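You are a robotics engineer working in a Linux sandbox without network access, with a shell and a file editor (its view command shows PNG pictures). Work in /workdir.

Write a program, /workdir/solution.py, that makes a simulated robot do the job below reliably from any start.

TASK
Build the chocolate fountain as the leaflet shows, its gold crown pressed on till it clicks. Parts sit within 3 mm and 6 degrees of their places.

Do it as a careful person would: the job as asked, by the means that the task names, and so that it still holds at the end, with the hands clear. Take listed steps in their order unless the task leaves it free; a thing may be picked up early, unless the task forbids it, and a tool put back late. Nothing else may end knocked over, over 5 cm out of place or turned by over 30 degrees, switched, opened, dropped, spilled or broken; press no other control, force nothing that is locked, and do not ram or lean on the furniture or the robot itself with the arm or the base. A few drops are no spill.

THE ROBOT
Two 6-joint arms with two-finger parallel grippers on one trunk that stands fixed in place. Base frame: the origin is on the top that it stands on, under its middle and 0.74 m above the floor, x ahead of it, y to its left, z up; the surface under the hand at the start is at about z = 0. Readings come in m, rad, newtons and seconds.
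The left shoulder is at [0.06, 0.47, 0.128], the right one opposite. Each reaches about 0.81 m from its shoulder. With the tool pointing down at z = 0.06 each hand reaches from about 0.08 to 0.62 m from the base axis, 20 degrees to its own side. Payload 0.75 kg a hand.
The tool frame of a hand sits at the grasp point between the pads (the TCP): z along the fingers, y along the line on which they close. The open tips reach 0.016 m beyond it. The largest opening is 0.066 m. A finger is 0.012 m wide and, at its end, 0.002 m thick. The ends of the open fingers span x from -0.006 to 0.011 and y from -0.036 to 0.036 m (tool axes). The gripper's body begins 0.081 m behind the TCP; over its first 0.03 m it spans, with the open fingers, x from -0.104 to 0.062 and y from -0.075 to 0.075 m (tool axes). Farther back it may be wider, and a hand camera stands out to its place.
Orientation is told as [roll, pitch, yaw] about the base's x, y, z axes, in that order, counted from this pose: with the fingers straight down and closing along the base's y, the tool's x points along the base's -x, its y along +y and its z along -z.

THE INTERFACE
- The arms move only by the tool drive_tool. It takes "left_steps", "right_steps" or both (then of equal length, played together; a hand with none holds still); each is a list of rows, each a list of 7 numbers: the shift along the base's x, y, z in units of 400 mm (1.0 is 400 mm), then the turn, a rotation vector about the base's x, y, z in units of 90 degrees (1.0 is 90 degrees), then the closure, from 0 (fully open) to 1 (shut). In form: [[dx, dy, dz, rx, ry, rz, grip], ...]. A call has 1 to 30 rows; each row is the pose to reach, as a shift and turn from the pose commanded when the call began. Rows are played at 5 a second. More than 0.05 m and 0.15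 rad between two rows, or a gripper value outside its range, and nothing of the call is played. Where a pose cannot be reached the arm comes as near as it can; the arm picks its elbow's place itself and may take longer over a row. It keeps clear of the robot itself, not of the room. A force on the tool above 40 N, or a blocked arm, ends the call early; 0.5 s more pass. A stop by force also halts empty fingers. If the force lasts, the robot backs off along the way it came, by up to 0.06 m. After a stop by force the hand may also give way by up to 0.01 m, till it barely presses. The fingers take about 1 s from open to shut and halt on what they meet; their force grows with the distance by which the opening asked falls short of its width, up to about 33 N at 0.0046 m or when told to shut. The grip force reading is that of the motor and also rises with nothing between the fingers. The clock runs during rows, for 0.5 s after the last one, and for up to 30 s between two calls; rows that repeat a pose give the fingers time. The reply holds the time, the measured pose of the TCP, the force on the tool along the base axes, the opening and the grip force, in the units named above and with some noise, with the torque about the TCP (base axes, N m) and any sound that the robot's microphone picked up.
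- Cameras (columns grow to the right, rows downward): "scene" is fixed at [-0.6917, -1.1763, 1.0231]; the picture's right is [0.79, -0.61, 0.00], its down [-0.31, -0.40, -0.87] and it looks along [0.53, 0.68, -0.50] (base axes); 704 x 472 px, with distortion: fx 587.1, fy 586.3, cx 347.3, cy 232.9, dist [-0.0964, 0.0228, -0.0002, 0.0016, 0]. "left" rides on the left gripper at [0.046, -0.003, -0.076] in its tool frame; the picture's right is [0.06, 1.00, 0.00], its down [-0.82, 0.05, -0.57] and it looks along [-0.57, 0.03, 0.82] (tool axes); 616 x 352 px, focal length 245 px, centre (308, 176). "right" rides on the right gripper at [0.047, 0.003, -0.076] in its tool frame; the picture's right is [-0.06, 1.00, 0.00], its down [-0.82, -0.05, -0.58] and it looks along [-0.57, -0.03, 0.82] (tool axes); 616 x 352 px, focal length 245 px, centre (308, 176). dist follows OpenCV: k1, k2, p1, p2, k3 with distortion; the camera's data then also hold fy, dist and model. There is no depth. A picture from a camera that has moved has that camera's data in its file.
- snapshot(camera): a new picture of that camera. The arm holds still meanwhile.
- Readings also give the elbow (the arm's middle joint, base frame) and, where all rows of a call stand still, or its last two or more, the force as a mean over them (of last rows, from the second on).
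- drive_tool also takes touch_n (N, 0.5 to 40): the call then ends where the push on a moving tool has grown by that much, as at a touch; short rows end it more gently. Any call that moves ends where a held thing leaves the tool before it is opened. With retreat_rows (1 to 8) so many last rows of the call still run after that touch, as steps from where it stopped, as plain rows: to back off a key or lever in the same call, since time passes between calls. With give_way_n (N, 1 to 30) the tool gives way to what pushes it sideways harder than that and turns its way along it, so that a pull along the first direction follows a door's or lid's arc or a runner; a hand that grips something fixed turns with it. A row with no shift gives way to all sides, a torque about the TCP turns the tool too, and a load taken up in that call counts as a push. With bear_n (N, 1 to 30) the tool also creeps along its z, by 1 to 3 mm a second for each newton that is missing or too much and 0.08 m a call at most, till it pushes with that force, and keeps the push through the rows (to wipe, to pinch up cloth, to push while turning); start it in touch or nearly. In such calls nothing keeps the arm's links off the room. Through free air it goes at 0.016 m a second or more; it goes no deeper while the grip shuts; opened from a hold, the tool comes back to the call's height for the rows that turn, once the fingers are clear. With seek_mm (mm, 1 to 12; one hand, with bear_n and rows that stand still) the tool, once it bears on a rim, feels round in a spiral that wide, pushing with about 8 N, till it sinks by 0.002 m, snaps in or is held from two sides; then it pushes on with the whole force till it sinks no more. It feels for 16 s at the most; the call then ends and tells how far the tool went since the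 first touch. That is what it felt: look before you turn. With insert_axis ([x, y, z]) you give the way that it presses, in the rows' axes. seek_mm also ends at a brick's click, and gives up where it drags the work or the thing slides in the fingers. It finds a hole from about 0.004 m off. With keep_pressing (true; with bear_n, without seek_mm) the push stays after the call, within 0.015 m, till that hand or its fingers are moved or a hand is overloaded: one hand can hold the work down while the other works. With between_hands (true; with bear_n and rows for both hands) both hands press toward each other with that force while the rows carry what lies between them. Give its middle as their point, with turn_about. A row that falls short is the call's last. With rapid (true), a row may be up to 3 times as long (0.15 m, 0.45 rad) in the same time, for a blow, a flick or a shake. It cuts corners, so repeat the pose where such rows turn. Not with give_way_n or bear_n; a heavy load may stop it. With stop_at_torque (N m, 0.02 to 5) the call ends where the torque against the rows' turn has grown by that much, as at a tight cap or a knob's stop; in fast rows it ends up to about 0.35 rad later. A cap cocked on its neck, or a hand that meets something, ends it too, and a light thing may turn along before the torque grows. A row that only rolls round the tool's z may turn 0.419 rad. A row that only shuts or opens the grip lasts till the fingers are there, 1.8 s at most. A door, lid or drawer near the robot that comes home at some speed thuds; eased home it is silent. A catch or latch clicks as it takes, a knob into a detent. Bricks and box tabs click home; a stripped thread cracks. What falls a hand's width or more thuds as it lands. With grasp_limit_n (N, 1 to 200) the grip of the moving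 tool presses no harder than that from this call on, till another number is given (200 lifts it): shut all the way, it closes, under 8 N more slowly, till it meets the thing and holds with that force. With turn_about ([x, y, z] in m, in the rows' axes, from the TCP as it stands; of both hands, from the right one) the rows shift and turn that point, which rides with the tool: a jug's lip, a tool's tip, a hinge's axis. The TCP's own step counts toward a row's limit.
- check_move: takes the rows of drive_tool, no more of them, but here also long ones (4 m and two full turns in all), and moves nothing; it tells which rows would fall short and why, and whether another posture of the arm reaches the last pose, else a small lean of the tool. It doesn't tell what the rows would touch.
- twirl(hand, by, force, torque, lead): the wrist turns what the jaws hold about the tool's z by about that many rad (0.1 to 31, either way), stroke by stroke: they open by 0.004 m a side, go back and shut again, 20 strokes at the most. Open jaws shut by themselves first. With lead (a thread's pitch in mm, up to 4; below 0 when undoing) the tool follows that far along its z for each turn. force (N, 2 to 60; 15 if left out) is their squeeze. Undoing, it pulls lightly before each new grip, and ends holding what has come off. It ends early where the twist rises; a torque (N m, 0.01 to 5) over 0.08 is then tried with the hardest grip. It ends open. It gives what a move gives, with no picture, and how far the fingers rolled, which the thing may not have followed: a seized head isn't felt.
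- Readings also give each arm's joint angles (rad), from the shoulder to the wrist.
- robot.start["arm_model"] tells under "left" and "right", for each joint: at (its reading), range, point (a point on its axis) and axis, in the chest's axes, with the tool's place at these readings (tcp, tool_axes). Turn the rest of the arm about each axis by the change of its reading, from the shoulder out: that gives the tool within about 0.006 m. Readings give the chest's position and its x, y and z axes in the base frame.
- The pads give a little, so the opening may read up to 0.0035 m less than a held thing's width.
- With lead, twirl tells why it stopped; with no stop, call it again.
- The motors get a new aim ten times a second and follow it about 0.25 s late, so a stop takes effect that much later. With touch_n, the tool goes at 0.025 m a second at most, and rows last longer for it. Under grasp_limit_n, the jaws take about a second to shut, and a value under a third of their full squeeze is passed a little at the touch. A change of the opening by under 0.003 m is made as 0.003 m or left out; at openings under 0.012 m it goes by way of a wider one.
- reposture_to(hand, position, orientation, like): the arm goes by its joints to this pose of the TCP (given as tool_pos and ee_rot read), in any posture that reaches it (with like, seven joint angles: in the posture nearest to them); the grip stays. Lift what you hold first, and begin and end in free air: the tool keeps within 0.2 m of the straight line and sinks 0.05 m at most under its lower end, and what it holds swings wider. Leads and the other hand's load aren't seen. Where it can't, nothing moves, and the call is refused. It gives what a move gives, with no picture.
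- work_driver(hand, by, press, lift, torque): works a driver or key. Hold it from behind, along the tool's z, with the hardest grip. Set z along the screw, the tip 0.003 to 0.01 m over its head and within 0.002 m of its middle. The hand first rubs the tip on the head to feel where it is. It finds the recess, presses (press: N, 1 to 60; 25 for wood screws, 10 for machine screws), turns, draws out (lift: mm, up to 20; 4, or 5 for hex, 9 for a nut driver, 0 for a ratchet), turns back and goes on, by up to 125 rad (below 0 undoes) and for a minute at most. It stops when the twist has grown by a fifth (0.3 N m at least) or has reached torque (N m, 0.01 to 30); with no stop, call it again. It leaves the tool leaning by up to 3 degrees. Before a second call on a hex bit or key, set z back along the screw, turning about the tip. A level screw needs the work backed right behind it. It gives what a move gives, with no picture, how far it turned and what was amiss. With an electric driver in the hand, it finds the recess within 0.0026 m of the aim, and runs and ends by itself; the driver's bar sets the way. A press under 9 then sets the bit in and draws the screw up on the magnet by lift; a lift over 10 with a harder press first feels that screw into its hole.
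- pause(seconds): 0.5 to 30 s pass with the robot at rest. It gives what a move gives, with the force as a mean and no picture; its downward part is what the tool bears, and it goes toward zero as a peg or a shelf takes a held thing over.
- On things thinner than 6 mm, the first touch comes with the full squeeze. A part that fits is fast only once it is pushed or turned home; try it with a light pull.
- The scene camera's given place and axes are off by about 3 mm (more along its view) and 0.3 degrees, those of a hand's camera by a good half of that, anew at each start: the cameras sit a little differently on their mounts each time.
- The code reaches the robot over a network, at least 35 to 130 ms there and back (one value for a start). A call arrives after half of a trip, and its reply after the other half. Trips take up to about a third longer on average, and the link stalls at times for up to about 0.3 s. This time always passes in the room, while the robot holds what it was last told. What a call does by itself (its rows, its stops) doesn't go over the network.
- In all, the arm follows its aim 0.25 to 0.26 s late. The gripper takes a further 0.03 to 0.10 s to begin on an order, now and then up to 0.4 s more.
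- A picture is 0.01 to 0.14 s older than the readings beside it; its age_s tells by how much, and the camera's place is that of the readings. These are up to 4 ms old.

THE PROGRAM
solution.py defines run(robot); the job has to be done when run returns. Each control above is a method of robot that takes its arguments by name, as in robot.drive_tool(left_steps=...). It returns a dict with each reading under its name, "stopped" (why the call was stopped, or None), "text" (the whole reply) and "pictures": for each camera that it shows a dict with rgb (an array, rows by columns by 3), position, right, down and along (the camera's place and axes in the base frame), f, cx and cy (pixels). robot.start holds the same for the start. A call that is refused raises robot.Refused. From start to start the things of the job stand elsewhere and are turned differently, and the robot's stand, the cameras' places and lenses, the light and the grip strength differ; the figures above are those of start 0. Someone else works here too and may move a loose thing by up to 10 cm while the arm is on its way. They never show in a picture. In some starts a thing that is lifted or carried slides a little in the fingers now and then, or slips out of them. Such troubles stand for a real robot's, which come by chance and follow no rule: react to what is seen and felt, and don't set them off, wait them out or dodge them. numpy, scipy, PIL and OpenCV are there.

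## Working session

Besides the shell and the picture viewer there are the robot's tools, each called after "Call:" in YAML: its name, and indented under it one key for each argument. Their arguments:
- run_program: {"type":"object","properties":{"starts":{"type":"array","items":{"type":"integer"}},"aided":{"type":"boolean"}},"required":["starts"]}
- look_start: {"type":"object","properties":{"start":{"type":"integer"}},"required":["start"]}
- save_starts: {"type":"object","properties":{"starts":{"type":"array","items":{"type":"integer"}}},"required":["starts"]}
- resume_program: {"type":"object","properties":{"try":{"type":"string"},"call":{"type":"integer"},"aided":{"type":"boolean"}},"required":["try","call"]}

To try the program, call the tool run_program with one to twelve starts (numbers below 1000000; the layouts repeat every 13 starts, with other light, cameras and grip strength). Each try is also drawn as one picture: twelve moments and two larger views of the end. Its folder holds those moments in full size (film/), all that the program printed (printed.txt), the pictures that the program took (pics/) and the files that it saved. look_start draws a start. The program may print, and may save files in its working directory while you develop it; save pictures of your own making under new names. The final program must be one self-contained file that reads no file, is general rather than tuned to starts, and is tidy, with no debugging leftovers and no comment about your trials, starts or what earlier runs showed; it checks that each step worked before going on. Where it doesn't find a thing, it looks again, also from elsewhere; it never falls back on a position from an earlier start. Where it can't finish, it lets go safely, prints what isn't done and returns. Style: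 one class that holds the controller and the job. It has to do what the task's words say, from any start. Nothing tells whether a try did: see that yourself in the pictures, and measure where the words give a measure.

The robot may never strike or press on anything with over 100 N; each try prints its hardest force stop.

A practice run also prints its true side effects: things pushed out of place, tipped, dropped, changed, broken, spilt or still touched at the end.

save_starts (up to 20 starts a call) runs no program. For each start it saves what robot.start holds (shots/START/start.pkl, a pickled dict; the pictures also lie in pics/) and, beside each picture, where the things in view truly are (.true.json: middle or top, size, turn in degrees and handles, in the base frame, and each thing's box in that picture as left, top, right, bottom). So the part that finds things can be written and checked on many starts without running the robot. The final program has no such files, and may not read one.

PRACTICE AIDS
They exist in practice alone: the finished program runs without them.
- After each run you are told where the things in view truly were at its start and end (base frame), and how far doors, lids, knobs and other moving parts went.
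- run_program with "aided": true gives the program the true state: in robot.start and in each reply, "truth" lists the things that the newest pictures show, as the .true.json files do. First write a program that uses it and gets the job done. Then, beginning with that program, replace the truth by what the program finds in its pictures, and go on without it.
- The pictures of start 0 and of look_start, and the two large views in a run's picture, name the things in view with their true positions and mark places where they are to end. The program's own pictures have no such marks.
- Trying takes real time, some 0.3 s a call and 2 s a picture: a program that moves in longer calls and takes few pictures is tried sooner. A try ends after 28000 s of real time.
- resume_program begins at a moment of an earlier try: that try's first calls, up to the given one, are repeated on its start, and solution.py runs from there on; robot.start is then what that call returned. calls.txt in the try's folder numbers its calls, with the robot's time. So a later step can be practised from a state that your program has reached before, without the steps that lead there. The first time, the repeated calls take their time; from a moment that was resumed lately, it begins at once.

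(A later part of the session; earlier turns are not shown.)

```bash
cd /workdir && cat dev/src/d_plan.py dev/src/e_state.py dev/src/f_move.py
```

```text
# ---------------------------------------------------------------- the workplace and the steps

TABLE = ((0.03, 0.74), (-0.68, 0.56))
CLUTTER_HEIGHT, TALLEST_THING = 0.09, 0.18
SHOULDER_GIVE = 0.0036
REST = (20, 0.22, 0.33, 10)
SURVEY = ((70, 0.22, 0.31, -10), (70, 0.14, 0.31, 0), (-10, 0.14, 0.31, 0), (0, 0.26, 0.31, -10),
          (40, 0.22, 0.31, -10), (30, 0.34, 0.31, 0), (20, 0.38, 0.31, 20), (40, 0.42, 0.31, 0))
SURVEY_TURNS = (0, 10, -10)
CALIBRATION = ((0, 50), (35, 45), (-35, 45), (0, 35))
SEARCH = ((0, 60), (45, 55), (-45, 55))
SIDE_VIEWS = ((0, 30), (40, 30), (-40, 30))
SIGHT_OFF_FINGERS = 0.2
APPROACH, CLOSING_IN, LIFT, LOAD_SWAY = (0.09, 0.045, 0.018), (0.008, 0.003, 0.0), 0.06, 20 * DEG
PRESS_GAP, PRESS_STEP, PRESS_LIMIT = 34 * MM, 6 * MM, 38
EMPTY_GAP = 3 * MM
ATTEMPTS = 10
AUGER_TURNS = (30 * DEG, 50 * DEG, 10 * DEG)
FINGER_CORNER, PAD_WIDTH = np.array([10, 0, 15]) * MM, 13 * MM


def part(tilts, gates, **lengths):
    return Record(tilts=np.array(tilts) * DEG, gates=[(onto, mm * MM) for onto, mm in gates.items()],
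                  **{key: mm * MM for key, mm in lengths.items()})


# In the leaflet's order. A part is gripped where it is width thick, the fingers leaning by one of tilts,
# their lowest corner tip above its foot and their ends depth beyond its axis. Its hole's mouth lies mouth
# above its foot, and its foot ends seat above the table. On the way down, the mouth meets a close fit on
# each thing named in gates, so far above the seat.
PARTS = {
    "basin": part((30, 35, 40), {"base": 32}, width=31, tip=11, depth=17, mouth=0, seat=70),
    "auger": part((35, 42, 49), {"base": 13}, width=26, tip=75, depth=16, mouth=0, seat=102),
    "column": part((54, 58, 62, 66), {"auger": 146, "basin": 26}, width=48, tip=64, depth=16, mouth=0, seat=74),
    "large tier": part((46, 50, 54), {"column": 35}, width=55, tip=24, depth=10, mouth=20, seat=112),
    "medium tier": part((46, 50, 54), {"column": 32}, width=50, tip=21, depth=10, mouth=17, seat=150),
    "small tier": part((42, 46, 50, 54), {"column": 30}, width=45, tip=18, depth=10, mouth=14, seat=185),
    "crown": part((42, 46, 50, 54), {"column": 10}, width=58, tip=14, depth=14, mouth=0, seat=219),
    "guide": part((0, 15, 30, 42, 50), {"auger": 21, "column": 8}, width=20, tip=20, depth=11, mouth=0, seat=226),
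}

# ---------------------------------------------------------------- the controller and the job

ARM_ERRORS = {
    "offset": np.array([0.9, 0.9, 0.9, 3.5, 3.5, 3.5]) * DEG,
    "sag": np.array([0.001, 0.003, 0.008, 0.008]),
    "stand": np.array([5 * MM] * 3 + [0.3 * DEG] * 2),
    "mount": np.array([1.5 * MM] * 3 + [0.2 * DEG] * 3),
    "drift": np.array([0.4 * MM] * 3 + [0.08 * DEG] * 3),
    "load": np.zeros(4),
}
READING_NOISE = np.array([0.12 * MM] * 3 + [0.03 * DEG] * 3)
SURE_FIT, GOOD_FIT, FAINT_FIT, LEAST_SUPPORT = 0.55, 0.42, 0.3, 0.12


def spread(level, height, tilt, yaw=0.0):
    """Standard deviations of a pose, from millimetres and degrees."""
    return np.array([level * MM, level * MM, height * MM, tilt * DEG, tilt * DEG, yaw * DEG])


ON_TABLE, ON_PEG, ON_TOWER = spread(2.5, 0.1, 0.1), spread(0.5, 0.5, 1), spread(1.5, 4, 3)
IN_HAND = np.array([1 * MM] * 3 + [1 * DEG] * 3)
CREEP = np.array([0.35 * MM, 0.05 * MM, 0.35 * MM, 0.2 * DEG, 0.5 * DEG, 0.2 * DEG])
SLIP = np.array([4 * MM, 0.3 * MM, 4 * MM, 0.4 * DEG, 5 * DEG, 0.4 * DEG])


class FountainBuilder:
    """Estimates where everything is, moves the two arms and does the steps of the leaflet."""

    def __init__(self, robot):
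        self.robot = robot
        self.slots, deviations = {}, []
        blocks = [((hand, kind), sigma) for hand in HANDS for kind, sigma in ARM_ERRORS.items()]
        for key, sigma in blocks + [(name, np.zeros(6)) for name in SHAPES]:
            self.slots[key] = slice(len(deviations), len(deviations) + len(sigma))
            deviations += list(sigma)
        self.x, self.P = np.zeros(len(deviations)), np.diag(np.square(deviations))
        self.things, self.leaflet, self.tower, self.floor = {}, None, ["base"], TALLEST_THING
        self.motors, self.gap, self.mount = {}, {}, {}
        self.clicked, self.base_seen, self.misses, self.origin = False, True, 0, None
        self.troubles, self.survey_turns = (RuntimeError, robot.Refused), itertools.cycle(SURVEY_TURNS)
        self.grip = dict.fromkeys(HANDS, 0.0)
        self.take(robot.start)
        for hand in HANDS:
            picture = robot.start["pictures"][hand]
            axes = Rotation.from_matrix(np.array([picture[k] for k in ("right", "down", "along")]).T)
            self.mount[hand] = inverse(chain(hand, self.motors[hand])[0]) @ pose(picture["position"], axes.as_matrix())

    # ------------------------------------------------------------ what is known

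    def take(self, reply):
        """Takes over the readings of a reply."""
        self.reply, motors = self.listen(reply), {}
        for hand in HANDS:
            coarse = np.delete(np.array(reply[hand + "_joint angles"], float), 2)
            R = Rotation.from_euler("xyz", reply[hand + "_ee_rot"]).as_matrix() @ FINGERS_DOWN
            fine = joint_angles(hand, pose(reply[hand + "_tool_pos"], R))
            motors[hand] = fine if np.abs(fine - coarse).max() < 0.02 else coarse
        self.assume(motors, {hand: reply[hand + "_finger_gap"] for hand in HANDS})
        return reply

    def listen(self, reply):
        heard = [line for line in reply.get("text", "").splitlines() if line.startswith("heard")]
        self.clicked |= any("snap" in line or "click" in line for line in heard)
        return reply

    def assume(self, motors, gap):
        """Puts the arms' model into a posture. The error that the model leaves fades with the way gone."""
        for hand, before in self.motors.items():
            way = np.abs(motors[hand] - before) @ [0.5, 0.5, 0.4, 0.1, 0.2, 0.05]
            if way > 0:
                kept, slot = np.exp(-way / 0.3), self.slots[hand, "drift"]
                self.x[slot] *= kept
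                self.P[slot] *= kept
                self.P[:, slot] *= kept
                self.P[slot, slot] += np.diag((1 - kept ** 2) * ARM_ERRORS["drift"] ** 2 + READING_NOISE ** 2)
        self.motors, self.gap = motors, gap

    @contextmanager
    def as_in(self, view):
        """Puts the arms' model back to where a picture was taken, for the time being."""
        now = self.motors, self.gap
        self.assume(view.motors, view.gap)
        yield
        self.assume(*now)

    def error(self, hand, kind):
        return self.x[self.slots[hand, kind]]

    def reset(self, key, sigma):
        slot = self.slots[key]
        self.x[slot] = self.P[slot] = self.P[:, slot] = 0
        self.P[slot, slot] = np.diag(sigma ** 2)

    def loosen(self, key, sigma):
        """Adds doubt about a thing's pose; a held thing turns about the grasp point."""
        thing = self.things[key]
        basis = twist_basis(-thing.pose[:3, 3] * (thing.parent in HANDS)) * sigma
        self.P[self.slots[key], self.slots[key]] += basis @ basis.T

    def play(self, hand, q):
        """By how much the links stand off the motors' angles."""
        own, load = gravity_torques(hand, q)
        return self.error(hand, "offset") + np.r_[0, self.error(hand, "sag") * own + self.error(hand, "load") * load, 0]

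    def joints(self, hand):
        return self.motors[hand] + self.play(hand, self.motors[hand])

    def stand(self, hand):
        return motion(np.r_[self.error(hand, "stand"), 0], SHOULDER[hand])

    def frame(self, name):
        """The pose of a tool or a thing, and its twist about the origin per unit of each error."""
        J = np.zeros((6, len(self.x)))
        if name is None:
            return np.eye(4), J
        if name in HANDS:
            T, origins, axes = chain(name, self.joints(name))
            T, hinges = self.stand(name) @ T, np.c_[np.cross(origins, axes), axes].T
            own, load = gravity_torques(name, self.motors[name])
            columns = {"offset": hinges, "sag": hinges[:, 1:5] * own, "load": hinges[:, 1:5] * load,
                       "stand": twist_basis(SHOULDER[name])[:, :5], "drift": twist_basis(T[:3, 3])}
            for kind, block in columns.items():
                J[:, self.slots[name, kind]] = block
            return motion(self.error(name, "drift"), T[:3, 3]) @ T, J
        return self.attached(self.things[name].parent, self.things[name].pose, name)

    def attached(self, parent, local, key):
        T, J = self.frame(parent)
        placed = T @ motion(self.x[self.slots[key]], local[:3, 3]) @ local
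        J[:, self.slots[key]] = twist_basis(placed[:3, 3], T[:3, :3])
        return placed, J

    def camera(self, hand):
        return self.attached(hand, self.mount[hand], (hand, "mount"))

    def where(self, name):
        return self.frame(name)[0]

    def put(self, name, parent, T, sigma):
        """From now on a thing rides on parent (None: the table); sigma is in the parent's axes."""
        self.things[name] = Record(parent=parent, pose=inverse(self.where(parent)) @ T)
        self.reset(name, sigma)

    # ------------------------------------------------------------ seeing

    def look(self, hand):
        view = develop(self.listen(self.robot.snapshot(camera=hand))["pictures"][hand])
        view.hand, view.motors, view.gap = hand, self.motors, self.gap
        return view

    def hand_shadows(self, hand, to_camera):
        """The hands' convex pieces in the camera's frame, a little enlarged."""
        hulls = []
        for owner in HANDS:
            T, own = to_camera @ self.where(owner), owner == hand
            for corners in hand_hulls(self.gap[owner])[:4 if own else None]:
                hulls.append(half_spaces(carry(T, corners)) - [0, 0, 0, (1.2 if own else 2.5) * MM])
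        return hulls

    def edges_in_view(self, view, names, change=np.eye(4)):
        """The points and tangents of those edges that nothing known would hide after a change of the things' pose."""
        to_camera = inverse(self.camera(view.hand)[0])
        poses = {name: to_camera @ self.where(name) for name in self.things}
        hulls, points, tangents = self.hand_shadows(view.hand, to_camera), [], []
        for name in names:
            T = change @ poses[name]
            eye = inverse(T)[:3, 3]
            spacing = 2.5 * np.linalg.norm(eye - UP * SHAPES[name].height / 2) / view.f
            local, along = outline(SHAPES[name], eye, spacing)
            placed = carry(T, local)
            seen = in_picture(view, placed)
            for planes in hulls:
                seen[seen] = ~hidden_by_hull(planes, placed[seen])
            for other in poses.keys() - {name}:
                back = inverse(change @ poses[other] if other in names else poses[other])
                seen[seen] = ~hidden_by_turned(SHAPES[other].section, carry(back, placed[seen]), back[:3, 3], -0.3 * MM)
            points.append(carry(poses[name], local[seen]))
            tangents.append(along[seen] @ poses[name][:3, :3].T)
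        return np.vstack(points), np.vstack(tangents)

    def in_camera(self, hand, name, centre):
        """A thing's pose in a camera's frame, and its twist about centre per unit of each error."""
        (camera, J_camera), (T, J) = self.camera(hand), self.frame(name)
        basis = twist_basis(carry(camera, centre[None])[0], camera[:3, :3])
        return inverse(camera) @ T, np.linalg.solve(basis, J - J_camera)

    def measure(self, view, name, least=GOOD_FIT):
        """Fits a thing to a picture and learns from a good fit; tells whether it was one."""
        with self.as_in(view):
            fit = self.fit(view, name)
            good = fit.score >= least * SHAPES[name].clarity
            if good:
                self.learn(view.hand, name, fit)
        return good

    def follow(self, view, name, sigma):
        """Like measure, for a thing that may have been moved by about sigma."""
        with self.as_in(view):
            steady, before = self.fit(view, name), self.P.copy()
            self.loosen(name, sigma)
            fit = self.fit(view, name)
            if fit.score < steady.score + 0.04:
                fit, self.P = steady, before
            good = fit.score >= GOOD_FIT * SHAPES[name].clarity
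            if good:
                self.learn(view.hand, name, fit)
            else:
                self.P = before
        return good

    def guess(self, views, name, parent, poses, sigma):
        """Puts a thing at that one of the poses on which two views agree best; tells whether it is sure."""
        def agreement(T):
            self.put(name, parent, T, sigma)
            scores = []
            for view in views:
                with self.as_in(view):
                    if np.linalg.norm(T[:3, 3] - self.where(view.hand)[:3, 3]) < 0.45:
                        scores.append(self.fit(view, name).score)
            return min(sorted(scores + [0])[-min(2, len(views)):])

        if SHAPES[name].helix:
            poses = [T @ pose(np.zeros(3), about(2, yaw)) for T in poses for yaw in np.arange(0, 360, 30) * DEG]
            sigma = sigma + spread(0, 0, 0, 15)
        return agreement(max(poses, key=agreement)) >= SURE_FIT * SHAPES[name].clarity

    def fit(self, view, name):
        """The likeliest pose of a thing in a picture; the base stands for all that is built on it."""
        names = self.tower if name == "base" else [name]
        points, tangents = self.edges_in_view(view, names)
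        if len(points) < 25:
            return Record(score=0)
        centre = points.mean(0)
        start, J = self.in_camera(view.hand, name, centre)
        size, away = np.linalg.norm(points - centre, axis=1).mean(), np.linalg.norm(centre)
        pixel, sight = away / view.f, np.r_[centre / away, 0, 0, 0]
        noise = (np.diag([(0.1 * MM) ** 2 + (0.15 * pixel) ** 2] * 3 + [(0.3 * pixel / size) ** 2] * 3)
                 + np.outer(sight, sight) * (0.25 * pixel * away / size) ** 2)
        doubt = J @ self.P @ J.T + noise
        prior = np.linalg.inv(1.5 * doubt)
        fits = [refine(view, points, tangents, centre, prior, twist, (3, 3, 2, 1.5))
                for twist in likely_twists(view, points[::2], tangents[::2], centre, doubt)]
        best = max(fits, key=lambda fit: fit.score)
        change = motion(best.twist, centre)
        if np.linalg.norm(carry(change, points) - points, axis=1).max() > 6 * pixel:
            edges = self.edges_in_view(view, names, change)
            if len(edges[0]) > 0.6 * len(points):
                best = refine(view, *edges, centre, prior, best.twist, (4, 3, 3, 2, 1.5))
        best.centre, best.noise, best.pose = centre, noise, motion(best.twist, centre) @ start
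        best.pull = prior @ best.twist
        return best

    def learn(self, hand, name, fit):
        """The iterated Kalman update by a fitted pose."""
        before, H = self.x.copy(), fit.information
        for _ in range(3):
            T, J = self.in_camera(hand, name, fit.centre)
            gain = self.P @ J.T @ np.linalg.inv(np.eye(6) + H @ (J @ self.P @ J.T + fit.noise))
            self.x = before + gain @ (H @ (twist_between(T, fit.pose, fit.centre) + J @ (self.x - before)) + fit.pull)
        self.P = self.P - gain @ H @ J @ self.P
        self.P = (self.P + self.P.T) / 2

    # ------------------------------------------------------------ planning

    def held(self, hand):
        return next((name for name, thing in self.things.items() if thing.parent == hand), None)

    def reach(self, hand, T):
        """Joint angles that truly bring the tool to the poses T; NaN where they come too near a limit."""
        q = joint_angles(hand, inverse(self.stand(hand)) @ T)
        motors = q - self.error(hand, "offset")
        fine = ((motors > JOINT_LOW + 0.1) & (motors < JOINT_HIGH - 0.1)).all(-1) & (motors[..., 2] > 0.55)
        return np.where(fine[..., None], q, np.nan)

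    def balls(self, hand, q, gap=None):
        """Balls that cover the fingers, the palm, the forearm, the upper arm and what is held."""
        groups = list(arm_balls(hand, q, self.gap[hand] if gap is None else gap))
        name = self.held(hand)
        if name:
            cover = surface_balls(SHAPES[name])
            centres = carry(chain(hand, q)[0] @ inverse(self.where(hand)) @ self.where(name), cover[:, :3])
            groups.append(np.concatenate([centres, np.broadcast_to(cover[:, 3:], centres[..., :1].shape)], -1))
        stand = self.stand(hand)
        return [np.concatenate([carry(stand, group[..., :3]), group[..., 3:]], -1) for group in groups]

    def clearance(self, hand, q, near=(), gap=None, avoid=None):
        """The least free space round an arm in each posture.

        The fingers and their load may come close to the things named in near, and then to the table;
        the hand is steered by sight of these things, so the space to them counts threefold.
        avoid are balls to keep away from; by default the other arm as it stands.
        """
        fingers, palm, forearm, upper, *load = self.balls(hand, q, gap)
        front, back = np.concatenate([fingers, *load], -2), np.concatenate([palm, forearm], -2)
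        both = np.concatenate([front, back], -2)
        whole = np.concatenate([both, upper[..., 3:, :]], -2)
        x, y, z, radius = np.moveaxis(whole, -1, 0)
        low = back if near else both
        own = np.linalg.norm(both[..., :-forearm.shape[-2], None, :3] - upper[..., None, :, :3], axis=-1)
        spaces = [low[..., 2] - low[..., 3] - self.floor, TABLE[0][1] - x - radius,
                  np.maximum(np.minimum(TABLE[1][1] - y, y - TABLE[1][0]), z - CLUTTER_HEIGHT) - radius,
                  own.min(-1) - 0.04 - both[..., :-forearm.shape[-2], 3]]
        spaces += [distance_to(shape, T, both[..., :3]) - both[..., 3] for shape, T in FIXTURES]
        for name, thing in self.things.items():
            if thing.parent not in HANDS:
                balls, worth = (back, 3) if name in near else (whole, 1)
                spaces.append(worth * (distance_to(SHAPES[name], self.where(name), balls[..., :3]) - balls[..., 3]))
        if self.leaflet is not None:
            local = carry(inverse(self.leaflet), whole[..., :3])
            spaces.append((local @ LEAFLET_HULL[:, :3].T + LEAFLET_HULL[:, 3]).max(-1) - radius - 0.01)
        if avoid is None:
            avoid = np.vstack(self.balls(OTHER[hand], self.joints(OTHER[hand])))
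        least = np.min([space.min(-1) for space in spaces], axis=0)
        return np.minimum(least, ball_gap(whole, avoid)) if len(avoid) else least

    def rate(self, hand, T, wanted=0.03, **conditions):
        """For each sequence of poses, its joint angles, its clearance and how well it suits the arm."""
        q = self.reach(hand, T)
        with np.errstate(invalid="ignore"):
            fine = (q[..., 4] > 0.22).all(-1) & (np.abs(np.diff(q, axis=-2)) < 1.2).all((-1, -2))
        space, merit = np.full((2,) + fine.shape, -np.inf)
        if fine.any():
            good = q[fine]
            space[fine] = self.clearance(hand, good, **conditions).min(-1)
            merit[fine] = (np.minimum(space[fine], wanted) + 0.02 * np.minimum(good[..., 4].min(-1), 0.55)
                           + 0.02 * np.minimum(good[..., 2].min(-1), 1.3)
                           - 0.002 * np.abs(good[..., [3, 5]]).mean(-2).sum(-1)
                           + 0.02 * np.minimum(np.minimum(good - JOINT_LOW, JOINT_HIGH - good).min((-1, -2)), 0.5))
        return q, space, merit

    def routes(self, hand, start, goal):
        """Yields lists of postures that lead from start to goal, the plainest first."""
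        def tool(q):
            return self.stand(hand) @ chain(hand, q)[0]

        def raised(q, height):
            same = self.reach(hand, shifted(tool(q), height * UP))
            return same if np.abs(same - q).max() < 1.5 else q - [0, 2 * height, 0, 0, 0, 0]

        def straight(a, b):
            twist = twist_between(tool(a), tool(b), tool(a)[:3, 3])
            return [self.reach(hand, motion(share * twist, tool(a)[:3, 3]) @ tool(a)) for share in (0.25, 0.5, 0.75)]

        def length(stops):
            return np.linalg.norm(np.diff(tool(stops)[:, :3, 3], axis=0), axis=1).sum() + 0.02 * len(stops)

        starts, goals = ([[]] + [[raised(q, height)] for height in (0.06, 0.13, 0.2, 0.28)] for q in (start, goal))
        plain = [np.array([start, *a, *middle, *b, goal]) for a, b in itertools.product(starts, goals)
                 for middle in ([], straight([start, *a][-1], [*b, goal][0]))]
        yield from sorted((stops for stops in plain if np.isfinite(stops).all()), key=length)
        random = np.random.default_rng(0)
        for size in np.linspace(0.1, 0.5, 80):
            a, b = (raised(q, random.uniform(0, 0.2)) for q in (start, goal))
            via = (a + b) / 2 + size * random.normal([0, -0.7, 0, 0, 0, 0], 1)
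            via[4] = max(via[4], 0.25)
            yield [start, a, np.clip(via, JOINT_LOW + 0.3, JOINT_HIGH - 0.3), b, goal]

    def route(self, hand, goal, margin=0.03):
        """A route with more free space the farther it lies from both ends, on which a load stays nearly upright."""
        start, best = self.joints(hand), (-0.4 * margin, None)
        ends, up = self.clearance(hand, np.array([start, goal])) - 3 * MM, chain(hand, start)[0][2, :3]
        for stops in self.routes(hand, start, goal):
            q = np.vstack([np.linspace(a, b, 2 + int(np.abs(b - a).max() / 0.04)) for a, b in zip(stops, stops[1:])])
            T = chain(hand, q)[0]
            way = np.r_[0, np.linalg.norm(np.diff(T[:, :3, 3], axis=0), axis=1).cumsum()]
            needed = np.minimum(margin, np.minimum(ends[0] + 0.1 * way, ends[1] + 0.1 * (way[-1] - way)))
            slack = (self.clearance(hand, q) - needed).min()
            if self.held(hand):
                slack = min(slack, 0.02 * ((T[:, 2, :3] @ up).min() - np.cos(LOAD_SWAY)))
            if slack >= 0:
                return stops
            best = max(best, (slack, stops), key=lambda option: option[0])
        if best[1] is None:
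            raise RuntimeError(f"the {hand} arm has no free way")
        return best[1]

    # ------------------------------------------------------------ moving

    def aim(self, hand, q):
        """The motor angles to ask for, so that the links come to rest at q."""
        return q - self.play(hand, q) - [0, SHOULDER_GIVE * gravity_torques(hand, q)[0][0], 0, 0, 0, 0]

    def travel(self, hand, goal):
        """Goes through free air to a posture, in hops so short that the arm keeps to the route."""
        stops = self.route(hand, goal)
        for a, b in zip(stops, stops[1:]):
            count = int(np.ceil((np.abs(b - a) * [1, 1, 1, 0.5, 0.7, 0.4]).max() / 0.7 - 1e-6))
            for q in np.linspace(a, b, count + 1)[1:]:
                motors = self.aim(hand, q)
                T = chain(hand, motors)[0]
                self.check(self.robot.reposture_to(
                    hand=hand, position=T[:3, 3].tolist(), like=np.insert(motors, 2, 0).tolist(),
                    orientation=Rotation.from_matrix(T[:3, :3] @ FINGERS_DOWN).as_euler("xyz").tolist()))

    def drive(self, hand, shifts, turns=None, **options):
        """Plays rows of shifts and turns, counted from the pose now commanded."""
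        turns = np.zeros_like(shifts) if turns is None else turns
        rows = np.c_[np.divide(shifts, 0.4), np.divide(turns, np.pi / 2), np.full(len(shifts), self.grip[hand])]
        self.check(self.robot.drive_tool(**{hand + "_steps": rows.tolist()}, **options))

    def check(self, reply):
        before = self.gap
        self.take(reply)
        for hand in HANDS:
            if self.held(hand) and self.gap[hand] < before[hand] - 2.5 * MM:
                raise RuntimeError(f"the {self.held(hand)} has slipped")
        if reply["stopped"]:
            raise RuntimeError(reply["stopped"])

    def shift(self, hand, step, turn=np.zeros(3), pace=10 * MM):
        """Moves the tool in a straight line, by pace in each row."""
        count = int(min(29, 1 + max(np.linalg.norm(step) / pace, np.linalg.norm(turn) / 0.05)))
        share = np.minimum(np.arange(1, count + 2) / count, 1)[:, None]
        self.drive(hand, share * step, share * turn)

    def steer(self, hand, goal, slack=1.5 * DEG, pace=10 * MM):
        """Moves the tool by what it lacks of the pose goal; a turn smaller than slack is left out."""
        now = self.where(hand)
        twist = twist_between(now, goal, now[:3, 3])
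        self.shift(hand, twist[:3], twist[3:] * (np.linalg.norm(twist[3:]) > slack), pace)

    def go(self, hand, goal, within, pace=10 * MM):
        """Steers again and again, since the joints' friction holds the tool back."""
        for _ in range(6):
            if self.miss(hand, goal) > within:
                self.steer(hand, goal, pace=pace)

    def miss(self, hand, goal):
        return np.linalg.norm(self.where(hand)[:3, 3] - goal[:3, 3])

    def open_to(self, hand, gap):
        self.grip[hand] = float(np.clip(1 - gap / OPENING, 0, 1))
        self.drive(hand, np.zeros((1, 3)))

    def posture(self, hand, heading, radius, height, tilt):
        """Joint angles with the tool at radius from the shoulder; heading counts toward the robot's middle."""
        yaw = -SIDE[hand] * heading * DEG
        place = SHOULDER[hand] * [1, 1, 0] + [radius * np.cos(yaw), radius * np.sin(yaw), height]
        return joint_angles(hand, pose(place, attitude(yaw, tilt * DEG)))

    def rest(self, hand):
        self.travel(hand, self.posture(hand, *REST))

    def hand_for(self, place):
        """The hand that is nearer to a place, with the other one put out of its way."""
        hand = min(HANDS, key=lambda hand: np.linalg.norm(place - SHOULDER[hand]))
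        self.rest(OTHER[hand])
        return hand

    def face(self, hand, target, yaw, dip, distance, margin=0.035, **conditions):
        """Aims a camera at target, as nearly as it can along that yaw and dip and from that distance.

        The target shows beside the fingers. Tells whether there was room.
        """
        mount = self.mount[hand]
        sight = mount[:3, :3] @ [0, -np.sin(SIGHT_OFF_FINGERS), np.cos(SIGHT_OFF_FINGERS)]
        aside, steeper, farther = (axis.ravel() for axis in np.meshgrid(
            np.arange(-90, 91, 15) * DEG, np.arange(-8, 25, 8) * DEG, np.arange(0, 0.2, 0.022)))
        R = attitude(yaw + aside, np.pi / 2 - dip - steeper - np.arctan2(-sight[0], sight[2]))
        places = target - np.einsum("nij,nj->ni", R, mount[:3, 3] + (distance + farther)[:, None] * sight)
        q, space, merit = self.rate(hand, pose(places, R)[:, None], margin + 5 * MM, **conditions)
        merit -= 0.1 * farther + 0.015 * np.abs(aside) + 0.025 * np.abs(steeper)
        best = np.where(space > margin, merit, -np.inf).argmax()
        if space[best] > margin:
            self.travel(hand, q[best, 0])
        return space[best] > margin
```

```bash
cd /workdir && cat dev/src/g_find.py dev/src/h_pick.py
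```

```text
    # ------------------------------------------------------------ finding the things

    def survey(self):
        """Pictures of the table from above, from other places each time."""
        views, turn = [], next(self.survey_turns)
        for hand in HANDS:
            self.rest(OTHER[hand])
            for heading, *others in SURVEY:
                self.travel(hand, self.posture(hand, heading + turn, *others))
                views.append(self.look(hand))
        return views

    def look_round(self, hand, target, distance, angles):
        """Yields views of target; angles are pairs of a yaw off the shoulder's line and a dip, in degrees."""
        for side, dip in angles:
            if self.face(hand, target, yaw_of(target - SHOULDER[hand]) + side * DEG, dip * DEG, distance):
                yield self.look(hand)

    def locate(self, views):
        """Notes in each view where its camera was and which pixels the hands leave free."""
        for view in views:
            with self.as_in(view):
                view.camera = self.camera(view.hand)[0]
                hulls = self.hand_shadows(view.hand, inverse(view.camera))
            pixels = grid((2, view.size[0]), (2, view.size[1]), 4)
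            rays = 0.3 * ((pixels - np.r_[view.centre, 0]) / view.f + UP)
            hidden = np.any([hidden_by_hull(planes, rays) for planes in hulls], axis=0)
            view.free = cv2.resize((~hidden).astype(np.uint8).reshape(len(np.unique(pixels[:, 1])), -1),
                                   tuple(view.size), interpolation=cv2.INTER_NEAREST) > 0
            view.soft = cv2.GaussianBlur(view.directions, (0, 0), 1.3)
        return views

    def find_base(self, views):
        """Takes the biggest red patch on the table for the base."""
        patches = [(0, None)]
        for view in self.locate(views):
            red = cv2.morphologyEx(tint_map(view, "red").astype(np.uint8), cv2.MORPH_OPEN, np.ones((2, 2)))
            for contour in cv2.findContours(red, cv2.RETR_EXTERNAL, cv2.CHAIN_APPROX_SIMPLE)[0]:
                corners = (cv2.convexHull(contour)[:, 0] - view.centre) / view.f
                rays = np.c_[corners, np.ones(len(corners))] @ view.camera[:3, :3].T
                if len(rays) > 4 and unit(rays)[:, 2].max() < -0.35:
                    spots = view.camera[:3, 3] + rays * (0.04 - view.camera[2, 3]) / rays[:, 2:]
                    middle, sides, _ = cv2.minAreaRect(spots[:, :2].astype(np.float32))
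                    if TABLE[0][0] < middle[0] < TABLE[0][1] and TABLE[1][0] < middle[1] < TABLE[1][1]:
                        patches.append((min(sides), middle))
        width, middle = max(patches, key=lambda patch: patch[0])
        if width > 0.09:
            self.put("base", None, pose([*middle, 0]), spread(25, 0, 0))
        return width > 0.09

    def calibrate(self, hand):
        """Learns an arm's errors by looking at the base from several sides; returns the views that showed it."""
        views = self.look_round(hand, self.where("base")[:3, 3] + 0.05 * UP, 0.22, CALIBRATION)
        good = [view for view in views if self.measure(view, "base", SURE_FIT)]
        if len(good) < 2:
            raise RuntimeError(f"the {hand} camera cannot make out the base")
        return good

    def read_label(self, views):
        """Turns the base so that its x axis points to its label, as a corner of its hexagonal spindle does."""
        T, angles = self.where("base"), np.arange(360) * DEG
        redness, count = np.zeros((2, 360))
        for view, height in itertools.product(self.locate(views), LABEL_HEIGHTS):
            points = carry(T, ring(LABEL_RADIUS, height, angles))
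            colours, seen = read_map(view, view.image, carry(inverse(view.camera), points))
            seen &= (unit(view.camera[:3, 3] - points) * (ring(1, 0, angles) @ T[:3, :3].T)).sum(1) > 0.25
            redness += seen * (colours[:, 0] > 1.35 * colours[:, 1])
            count += seen
        label = (count - 2 * redness) / (count + 1)
        score = sum(np.roll(label, shift) for shift in range(-LABEL_SPAN // 2, LABEL_SPAN // 2 + 1))
        self.things["base"].pose[:3, :3] @= about(2, angles[score.argmax()])

    def vacant(self, places, name):
        """At which places a thing could stand, given the others that are known."""
        others = [(SHAPES[other], self.where(other))
                  for other, thing in self.things.items() if thing.parent is None and other != name]
        return np.all([np.linalg.norm(places - T[:3, 3], axis=-1) > 0.85 * (shape.radius + SHAPES[name].radius)
                       for shape, T in others + FIXTURES], axis=0)

    def candidates(self, views, name, xs=TABLE[0], ys=TABLE[1]):
        """Scores and places at which a thing may stand on the table."""
        places = grid(xs, ys, 4 * MM)
        return likely_places(views, SHAPES[name], places[self.vacant(places, name)])

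    def find_leaflet(self, views):
        places, best = grid((0.3, TABLE[0][1]), (-0.5, 0.5), 5 * MM), (LEAST_SUPPORT / 2, None)
        for yaw in np.arange(-10, 11, 2) * DEG:
            support, share = np.sum([leaflet_support(view, places, yaw) for view in views], axis=0)
            score = support / (share + 1)
            if score.max() > best[0]:
                best = score.max(), pose(places[score.argmax()], about(2, yaw))
        self.leaflet = best[1]

    def explore(self):
        """Finds the base, learns the arms' errors from it and finds all the parts."""
        views = self.survey()
        if not self.find_base(views):
            views += self.survey()
            if not self.find_base(views):
                raise RuntimeError("the base is not to be seen")
        close = []
        for hand in HANDS[::-1]:
            self.rest(OTHER[hand])
            close += self.calibrate(hand)
            self.rest(hand)
        self.read_label(close)
        self.find_leaflet(self.locate(views))
        loose = [name for name in SHAPES if name not in ("base", "auger")]
        found = [(score, name, place) for name in loose for score, place in self.candidates(views, name)]
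        for score, name, place in sorted(found, key=lambda candidate: -candidate[0]):
            if score > LEAST_SUPPORT and name not in self.things and self.vacant(place, name):
                self.put(name, None, pose(place), ON_TABLE)
        for name in loose:
            if name not in self.things:
                self.search_table(name)
            elif not self.confirm(views, name):
                self.search_table(name, self.where(name)[:3, 3])
        self.put("auger", "holder", shifted(self.where("holder"), SHAPES["holder"].height * UP), ON_PEG)
        self.floor = 0

    def confirm(self, views, name):
        """Fits a thing to the views that were taken near it; returns how many of them show it."""
        near = [view for view in self.locate(views) if np.linalg.norm((self.where(name) - view.camera)[:3, 3]) < 0.48]
        return sum(self.measure(view, name, SURE_FIT) for view in near)

    def spot(self, views, name, *region):
        """Tells whether the views show a thing on the table, and puts it there."""
        places = [pose(place) for _, place in self.candidates(self.locate(views), name, *region)]
        return self.guess(views, name, None, places, ON_TABLE) and self.confirm(views, name) > 0

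    def search_table(self, name, last=None):
        """Looks for a thing on the table: first round its last place, then all over. Returns the views."""
        views = []
        if last is not None:
            views = list(self.look_round(self.hand_for(last), last, 0.3, SEARCH))
            if len(views) > 1 and self.spot(views, name, *(last[:2, None] + [-0.15, 0.15])):
                return views
        views += self.survey()
        if not self.spot(views, name):
            raise RuntimeError(f"the {name} is not to be found")
        return views

    def search_tower(self, name):
        """Tells whether a part is on the tower, on its seat or stuck above it."""
        seat = self.seat(name)
        views = list(self.look_round(self.hand_for(seat), seat + SHAPES[name].height / 2 * UP, 0.2, SIDE_VIEWS))
        for view in views:
            self.measure(view, "base")
        heights = np.arange(0, PARTS[name].gates[0][1] + 5 * MM, 10 * MM)
        return len(views) > 1 and self.guess(views, name, "base", pose(seat + heights[:, None] * UP), ON_TOWER) \
            and self.confirm(views, name) > 0

    def search_holder(self):
        """Finds the holder again and tells whether the auger is on it."""
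        views = self.search_table("holder", self.where("holder")[:3, 3])
        top = shifted(self.where("holder"), SHAPES["holder"].height * UP)
        return self.guess(views, "auger", "holder", [top], ON_PEG)

    def search(self, name):
        """Finds a part that has left its place."""
        last = self.where(name)[:3, 3] * [1, 1, 0]
        self.floor = TALLEST_THING
        try:
            if np.linalg.norm(last - self.where("base")[:3, 3]) < 0.1 and self.search_tower(name):
                return self.accept(name)
            if name != "auger" or not self.search_holder():
                self.search_table(name, last)
        except self.troubles:
            self.put(name, None, pose(last), ON_TABLE)
            raise
        finally:
            self.floor = 0

    def search_base(self, hand):
        views = self.look_round(hand, self.where("base")[:3, 3] + 0.05 * UP, 0.32, SEARCH)
        self.base_seen = any(self.follow(view, "base", spread(40, 0, 0)) for view in views)
        if not self.base_seen:
            raise RuntimeError("the base is not to be found")
        if "auger" not in self.tower:
            self.read_label(self.calibrate(hand))

    # ------------------------------------------------------------ picking up

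    def grasps(self, name, foot, yaws, tilt):
        """Tool poses that grip an upright part from the directions yaws."""
        R, past = attitude(yaws, tilt), PARTS[name].depth * np.sin(tilt) - PAD_WIDTH / 2 * np.cos(tilt)
        return pose(foot + ring(past, PARTS[name].tip, yaws) - R @ FINGER_CORNER, R)

    def seat(self, name):
        return self.where("base")[:3, 3] + PARTS[name].seat * UP

    def hover(self, name):
        """The height over its seat at which a part is well clear of the tower."""
        top = max(self.where(below)[2, 3] + SHAPES[below].height for below in self.tower)
        return top + 0.035 - PARTS[name].seat

    def way_down(self, name, seated):
        """For tool poses with the part on its seat: the ways from above the tower to there and away."""
        high = self.hover(name) * UP
        return np.stack([shifted(seated, high), shifted(seated, high / 2), seated, backed(seated, 0.07)], 1)

    def allowed(self, hand, q, margin):
        """Whether the robot lets a hand come into a posture, and by margin nearer to its own foot."""
        now, T = chain(hand, self.motors[hand])[0], chain(hand, self.aim(hand, q))[0]
        step = T[:3, 3] - now[:3, 3] + margin * (unit((SHOULDER[hand] - T[:3, 3]) * [1, 1, 0]) - UP)
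        row = np.r_[step / 0.4, rotation_vector(T[:3, :3] @ now[:3, :3].T) / (np.pi / 2), 0]
        return "no clear posture" not in self.robot.check_move(**{hand + "_steps": [row.tolist()]})["text"]

    def plan(self, name):
        """Chooses the hand, the lean of its fingers and the side from which it takes a part."""
        yaws, options = np.arange(0, 360, 7.5) * DEG, []
        near = [name] + {"holder": ["holder"], "base": self.tower, None: []}[self.things[name].parent]
        for hand, tilt in itertools.product(HANDS, PARTS[name].tilts):
            way = self.way_down(name, self.grasps(name, self.seat(name), yaws, tilt))
            _, room, ease = self.rate(hand, way, near=[name] + self.tower, gap=PARTS[name].width, avoid=())
            grasp = self.grasps(name, self.where(name)[:3, 3], yaws, tilt)
            way = np.stack([backed(grasp, APPROACH[0]), backed(grasp, APPROACH[1]), grasp, shifted(grasp, LIFT * UP)], 1)
            q, space, merit = self.rate(hand, way, near=near, gap=OPENING, avoid=())
            space = np.minimum(space, room[ease.argmax()])
            merit += ease.max() + 2 * np.minimum(space, 12 * MM) + 0.01 * min(tilt, 30 * DEG)
            options += [Record(hand=hand, tilt=tilt, yaw=yaws[i], q=q[i], space=space[i], merit=merit[i])
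                        for i in np.flatnonzero(space > 3 * MM)]
        options.sort(key=lambda option: -option.merit)
        for margin in (8 * MM, 3 * MM, 0):
            for option in options[:40]:
                if self.allowed(option.hand, option.q[2], margin):
                    return option
        raise RuntimeError(f"no hand can get at the {name}")

    def sight(self, hand, name):
        """Makes sure that a thing still stands where it did, and corrects its place."""
        view = self.look(hand)
        if SHAPES[name].helix:
            self.guess([view], name, self.things[name].parent, [self.where(name)], ON_PEG)
        if not self.follow(view, name, spread(6, 0, 0)):
            raise RuntimeError(f"the {name} is not where it was")

    def pick(self, name):
        """Takes a part from where it stands and lifts it."""
        plan, spec = self.plan(name), PARTS[name]
        hand, standing = plan.hand, "holder" if self.things[name].parent == "holder" else name
        self.rest(OTHER[hand])
        self.open_to(hand, OPENING)
        if self.face(hand, self.where(name)[:3, 3], plan.yaw, 55 * DEG, 0.3):
            self.sight(hand, standing)
        self.travel(hand, plan.q[0])
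        for distances in [[back] for back in APPROACH] + [CLOSING_IN]:
            self.sight(hand, name)
            goal = self.grasps(name, self.where(name)[:3, 3], np.array([plan.yaw]), plan.tilt)[0]
            for back in distances:
                self.steer(hand, backed(goal, back), slack=(1.5 if back in APPROACH else 4) * DEG)
        self.go(hand, goal, 2.5 * MM)
        if self.miss(hand, goal) > 3.5 * MM:
            raise RuntimeError(f"the fingers do not get round the {name}")
        self.open_to(hand, 0)
        if not spec.width - 6 * MM < self.gap[hand] < spec.width + 3 * MM:
            raise RuntimeError(f"the fingers have no proper hold of the {name}")
        if self.things[name].parent != "base":
            self.origin = self.where(name)[:3, 3] * [1, 1, 0]
        self.misses = 0
        self.put(name, hand, self.where(name), IN_HAND)
        self.check_hold(hand, name)
        self.reset((hand, "load"), 1.5 * ARM_ERRORS["sag"])
        self.lift_clear(hand, name)
        self.check_hold(hand, name)

    def lift_clear(self, hand, name):
        """Draws the held part straight up; in short steps as long as it is on the tower or on the holder."""
        start, foot = self.where(hand), self.where(name)[:3, 3]
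        over = [other for other in ("base", "holder") if np.linalg.norm((foot - self.where(other)[:3, 3])[:2]) < 0.03]
        top = PARTS[name].seat + self.hover(name) if "base" in over else LIFT + 0.02 * len(over)
        for height in np.arange(foot[2] + 8 * MM, top - 0.03, 8 * MM) if over else ():
            self.steer(hand, shifted(start, (height - foot[2]) * UP), pace=4 * MM)
        self.go(hand, shifted(start, max(0, top - foot[2]) * UP), 12 * MM, pace=5 * MM)

    def sees_hold(self, hand, name):
        """Finds out how a part now sits in the fingers; tells whether that could be seen."""
        view = self.look(hand)
        self.loosen(name, CREEP)
        return self.follow(view, name, SLIP) or self.follow(view, name, 2.5 * SLIP) or self.measure(view, name, FAINT_FIT)

    def check_hold(self, hand, name):
        if not self.sees_hold(hand, name):
            raise RuntimeError(f"the {name} is not to be made out in the fingers")

    def set_down(self, hand, name):
        """Stands the held part on a free spot of the table, near where it came from, and lets go."""
        self.rest(OTHER[hand])
        hold, turns = inverse(self.where(name)) @ self.where(hand), about(2, np.arange(0, 360, 20) * DEG)
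        spots = np.repeat(self.origin + grid((-0.12, 0.13), (-0.12, 0.13), 0.04), len(turns), 0)
        stood = pose(spots, np.tile(turns, (len(spots) // len(turns), 1, 1))) @ hold
        way = np.stack([shifted(stood, LIFT * UP), stood, backed(stood, 0.07)], 1)
        q, space, merit = self.rate(hand, way, near=[name], avoid=())
        order = np.argsort(0.05 * np.linalg.norm(spots - self.origin, axis=1) - merit)[:30]
        best = next((i for i in order if space[i] > 5 * MM and self.allowed(hand, q[i, 1], 3 * MM)), None)
        if best is None:
            raise RuntimeError(f"there is no room to put the {name} down")
        self.travel(hand, q[best, 0])
        self.sees_hold(hand, name)
        standing = stood[best] @ inverse(hold)
        for height in (0.03, 0.014, 0.006, 0.001, -0.002):
            self.steer(hand, shifted(standing @ inverse(self.where(name)) @ self.where(hand), height * UP), pace=5 * MM)
        self.put(name, None, pose(self.where(name)[:3, 3] * [1, 1, 0]), ON_TABLE)
        self.release(hand, name)

    def release(self, hand, name):
        self.reset((hand, "load"), ARM_ERRORS["load"])
        self.open_to(hand, PARTS[name].width + 14 * MM)
        self.go(hand, backed(self.where(hand), 0.07), 12 * MM, pace=6 * MM)
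```

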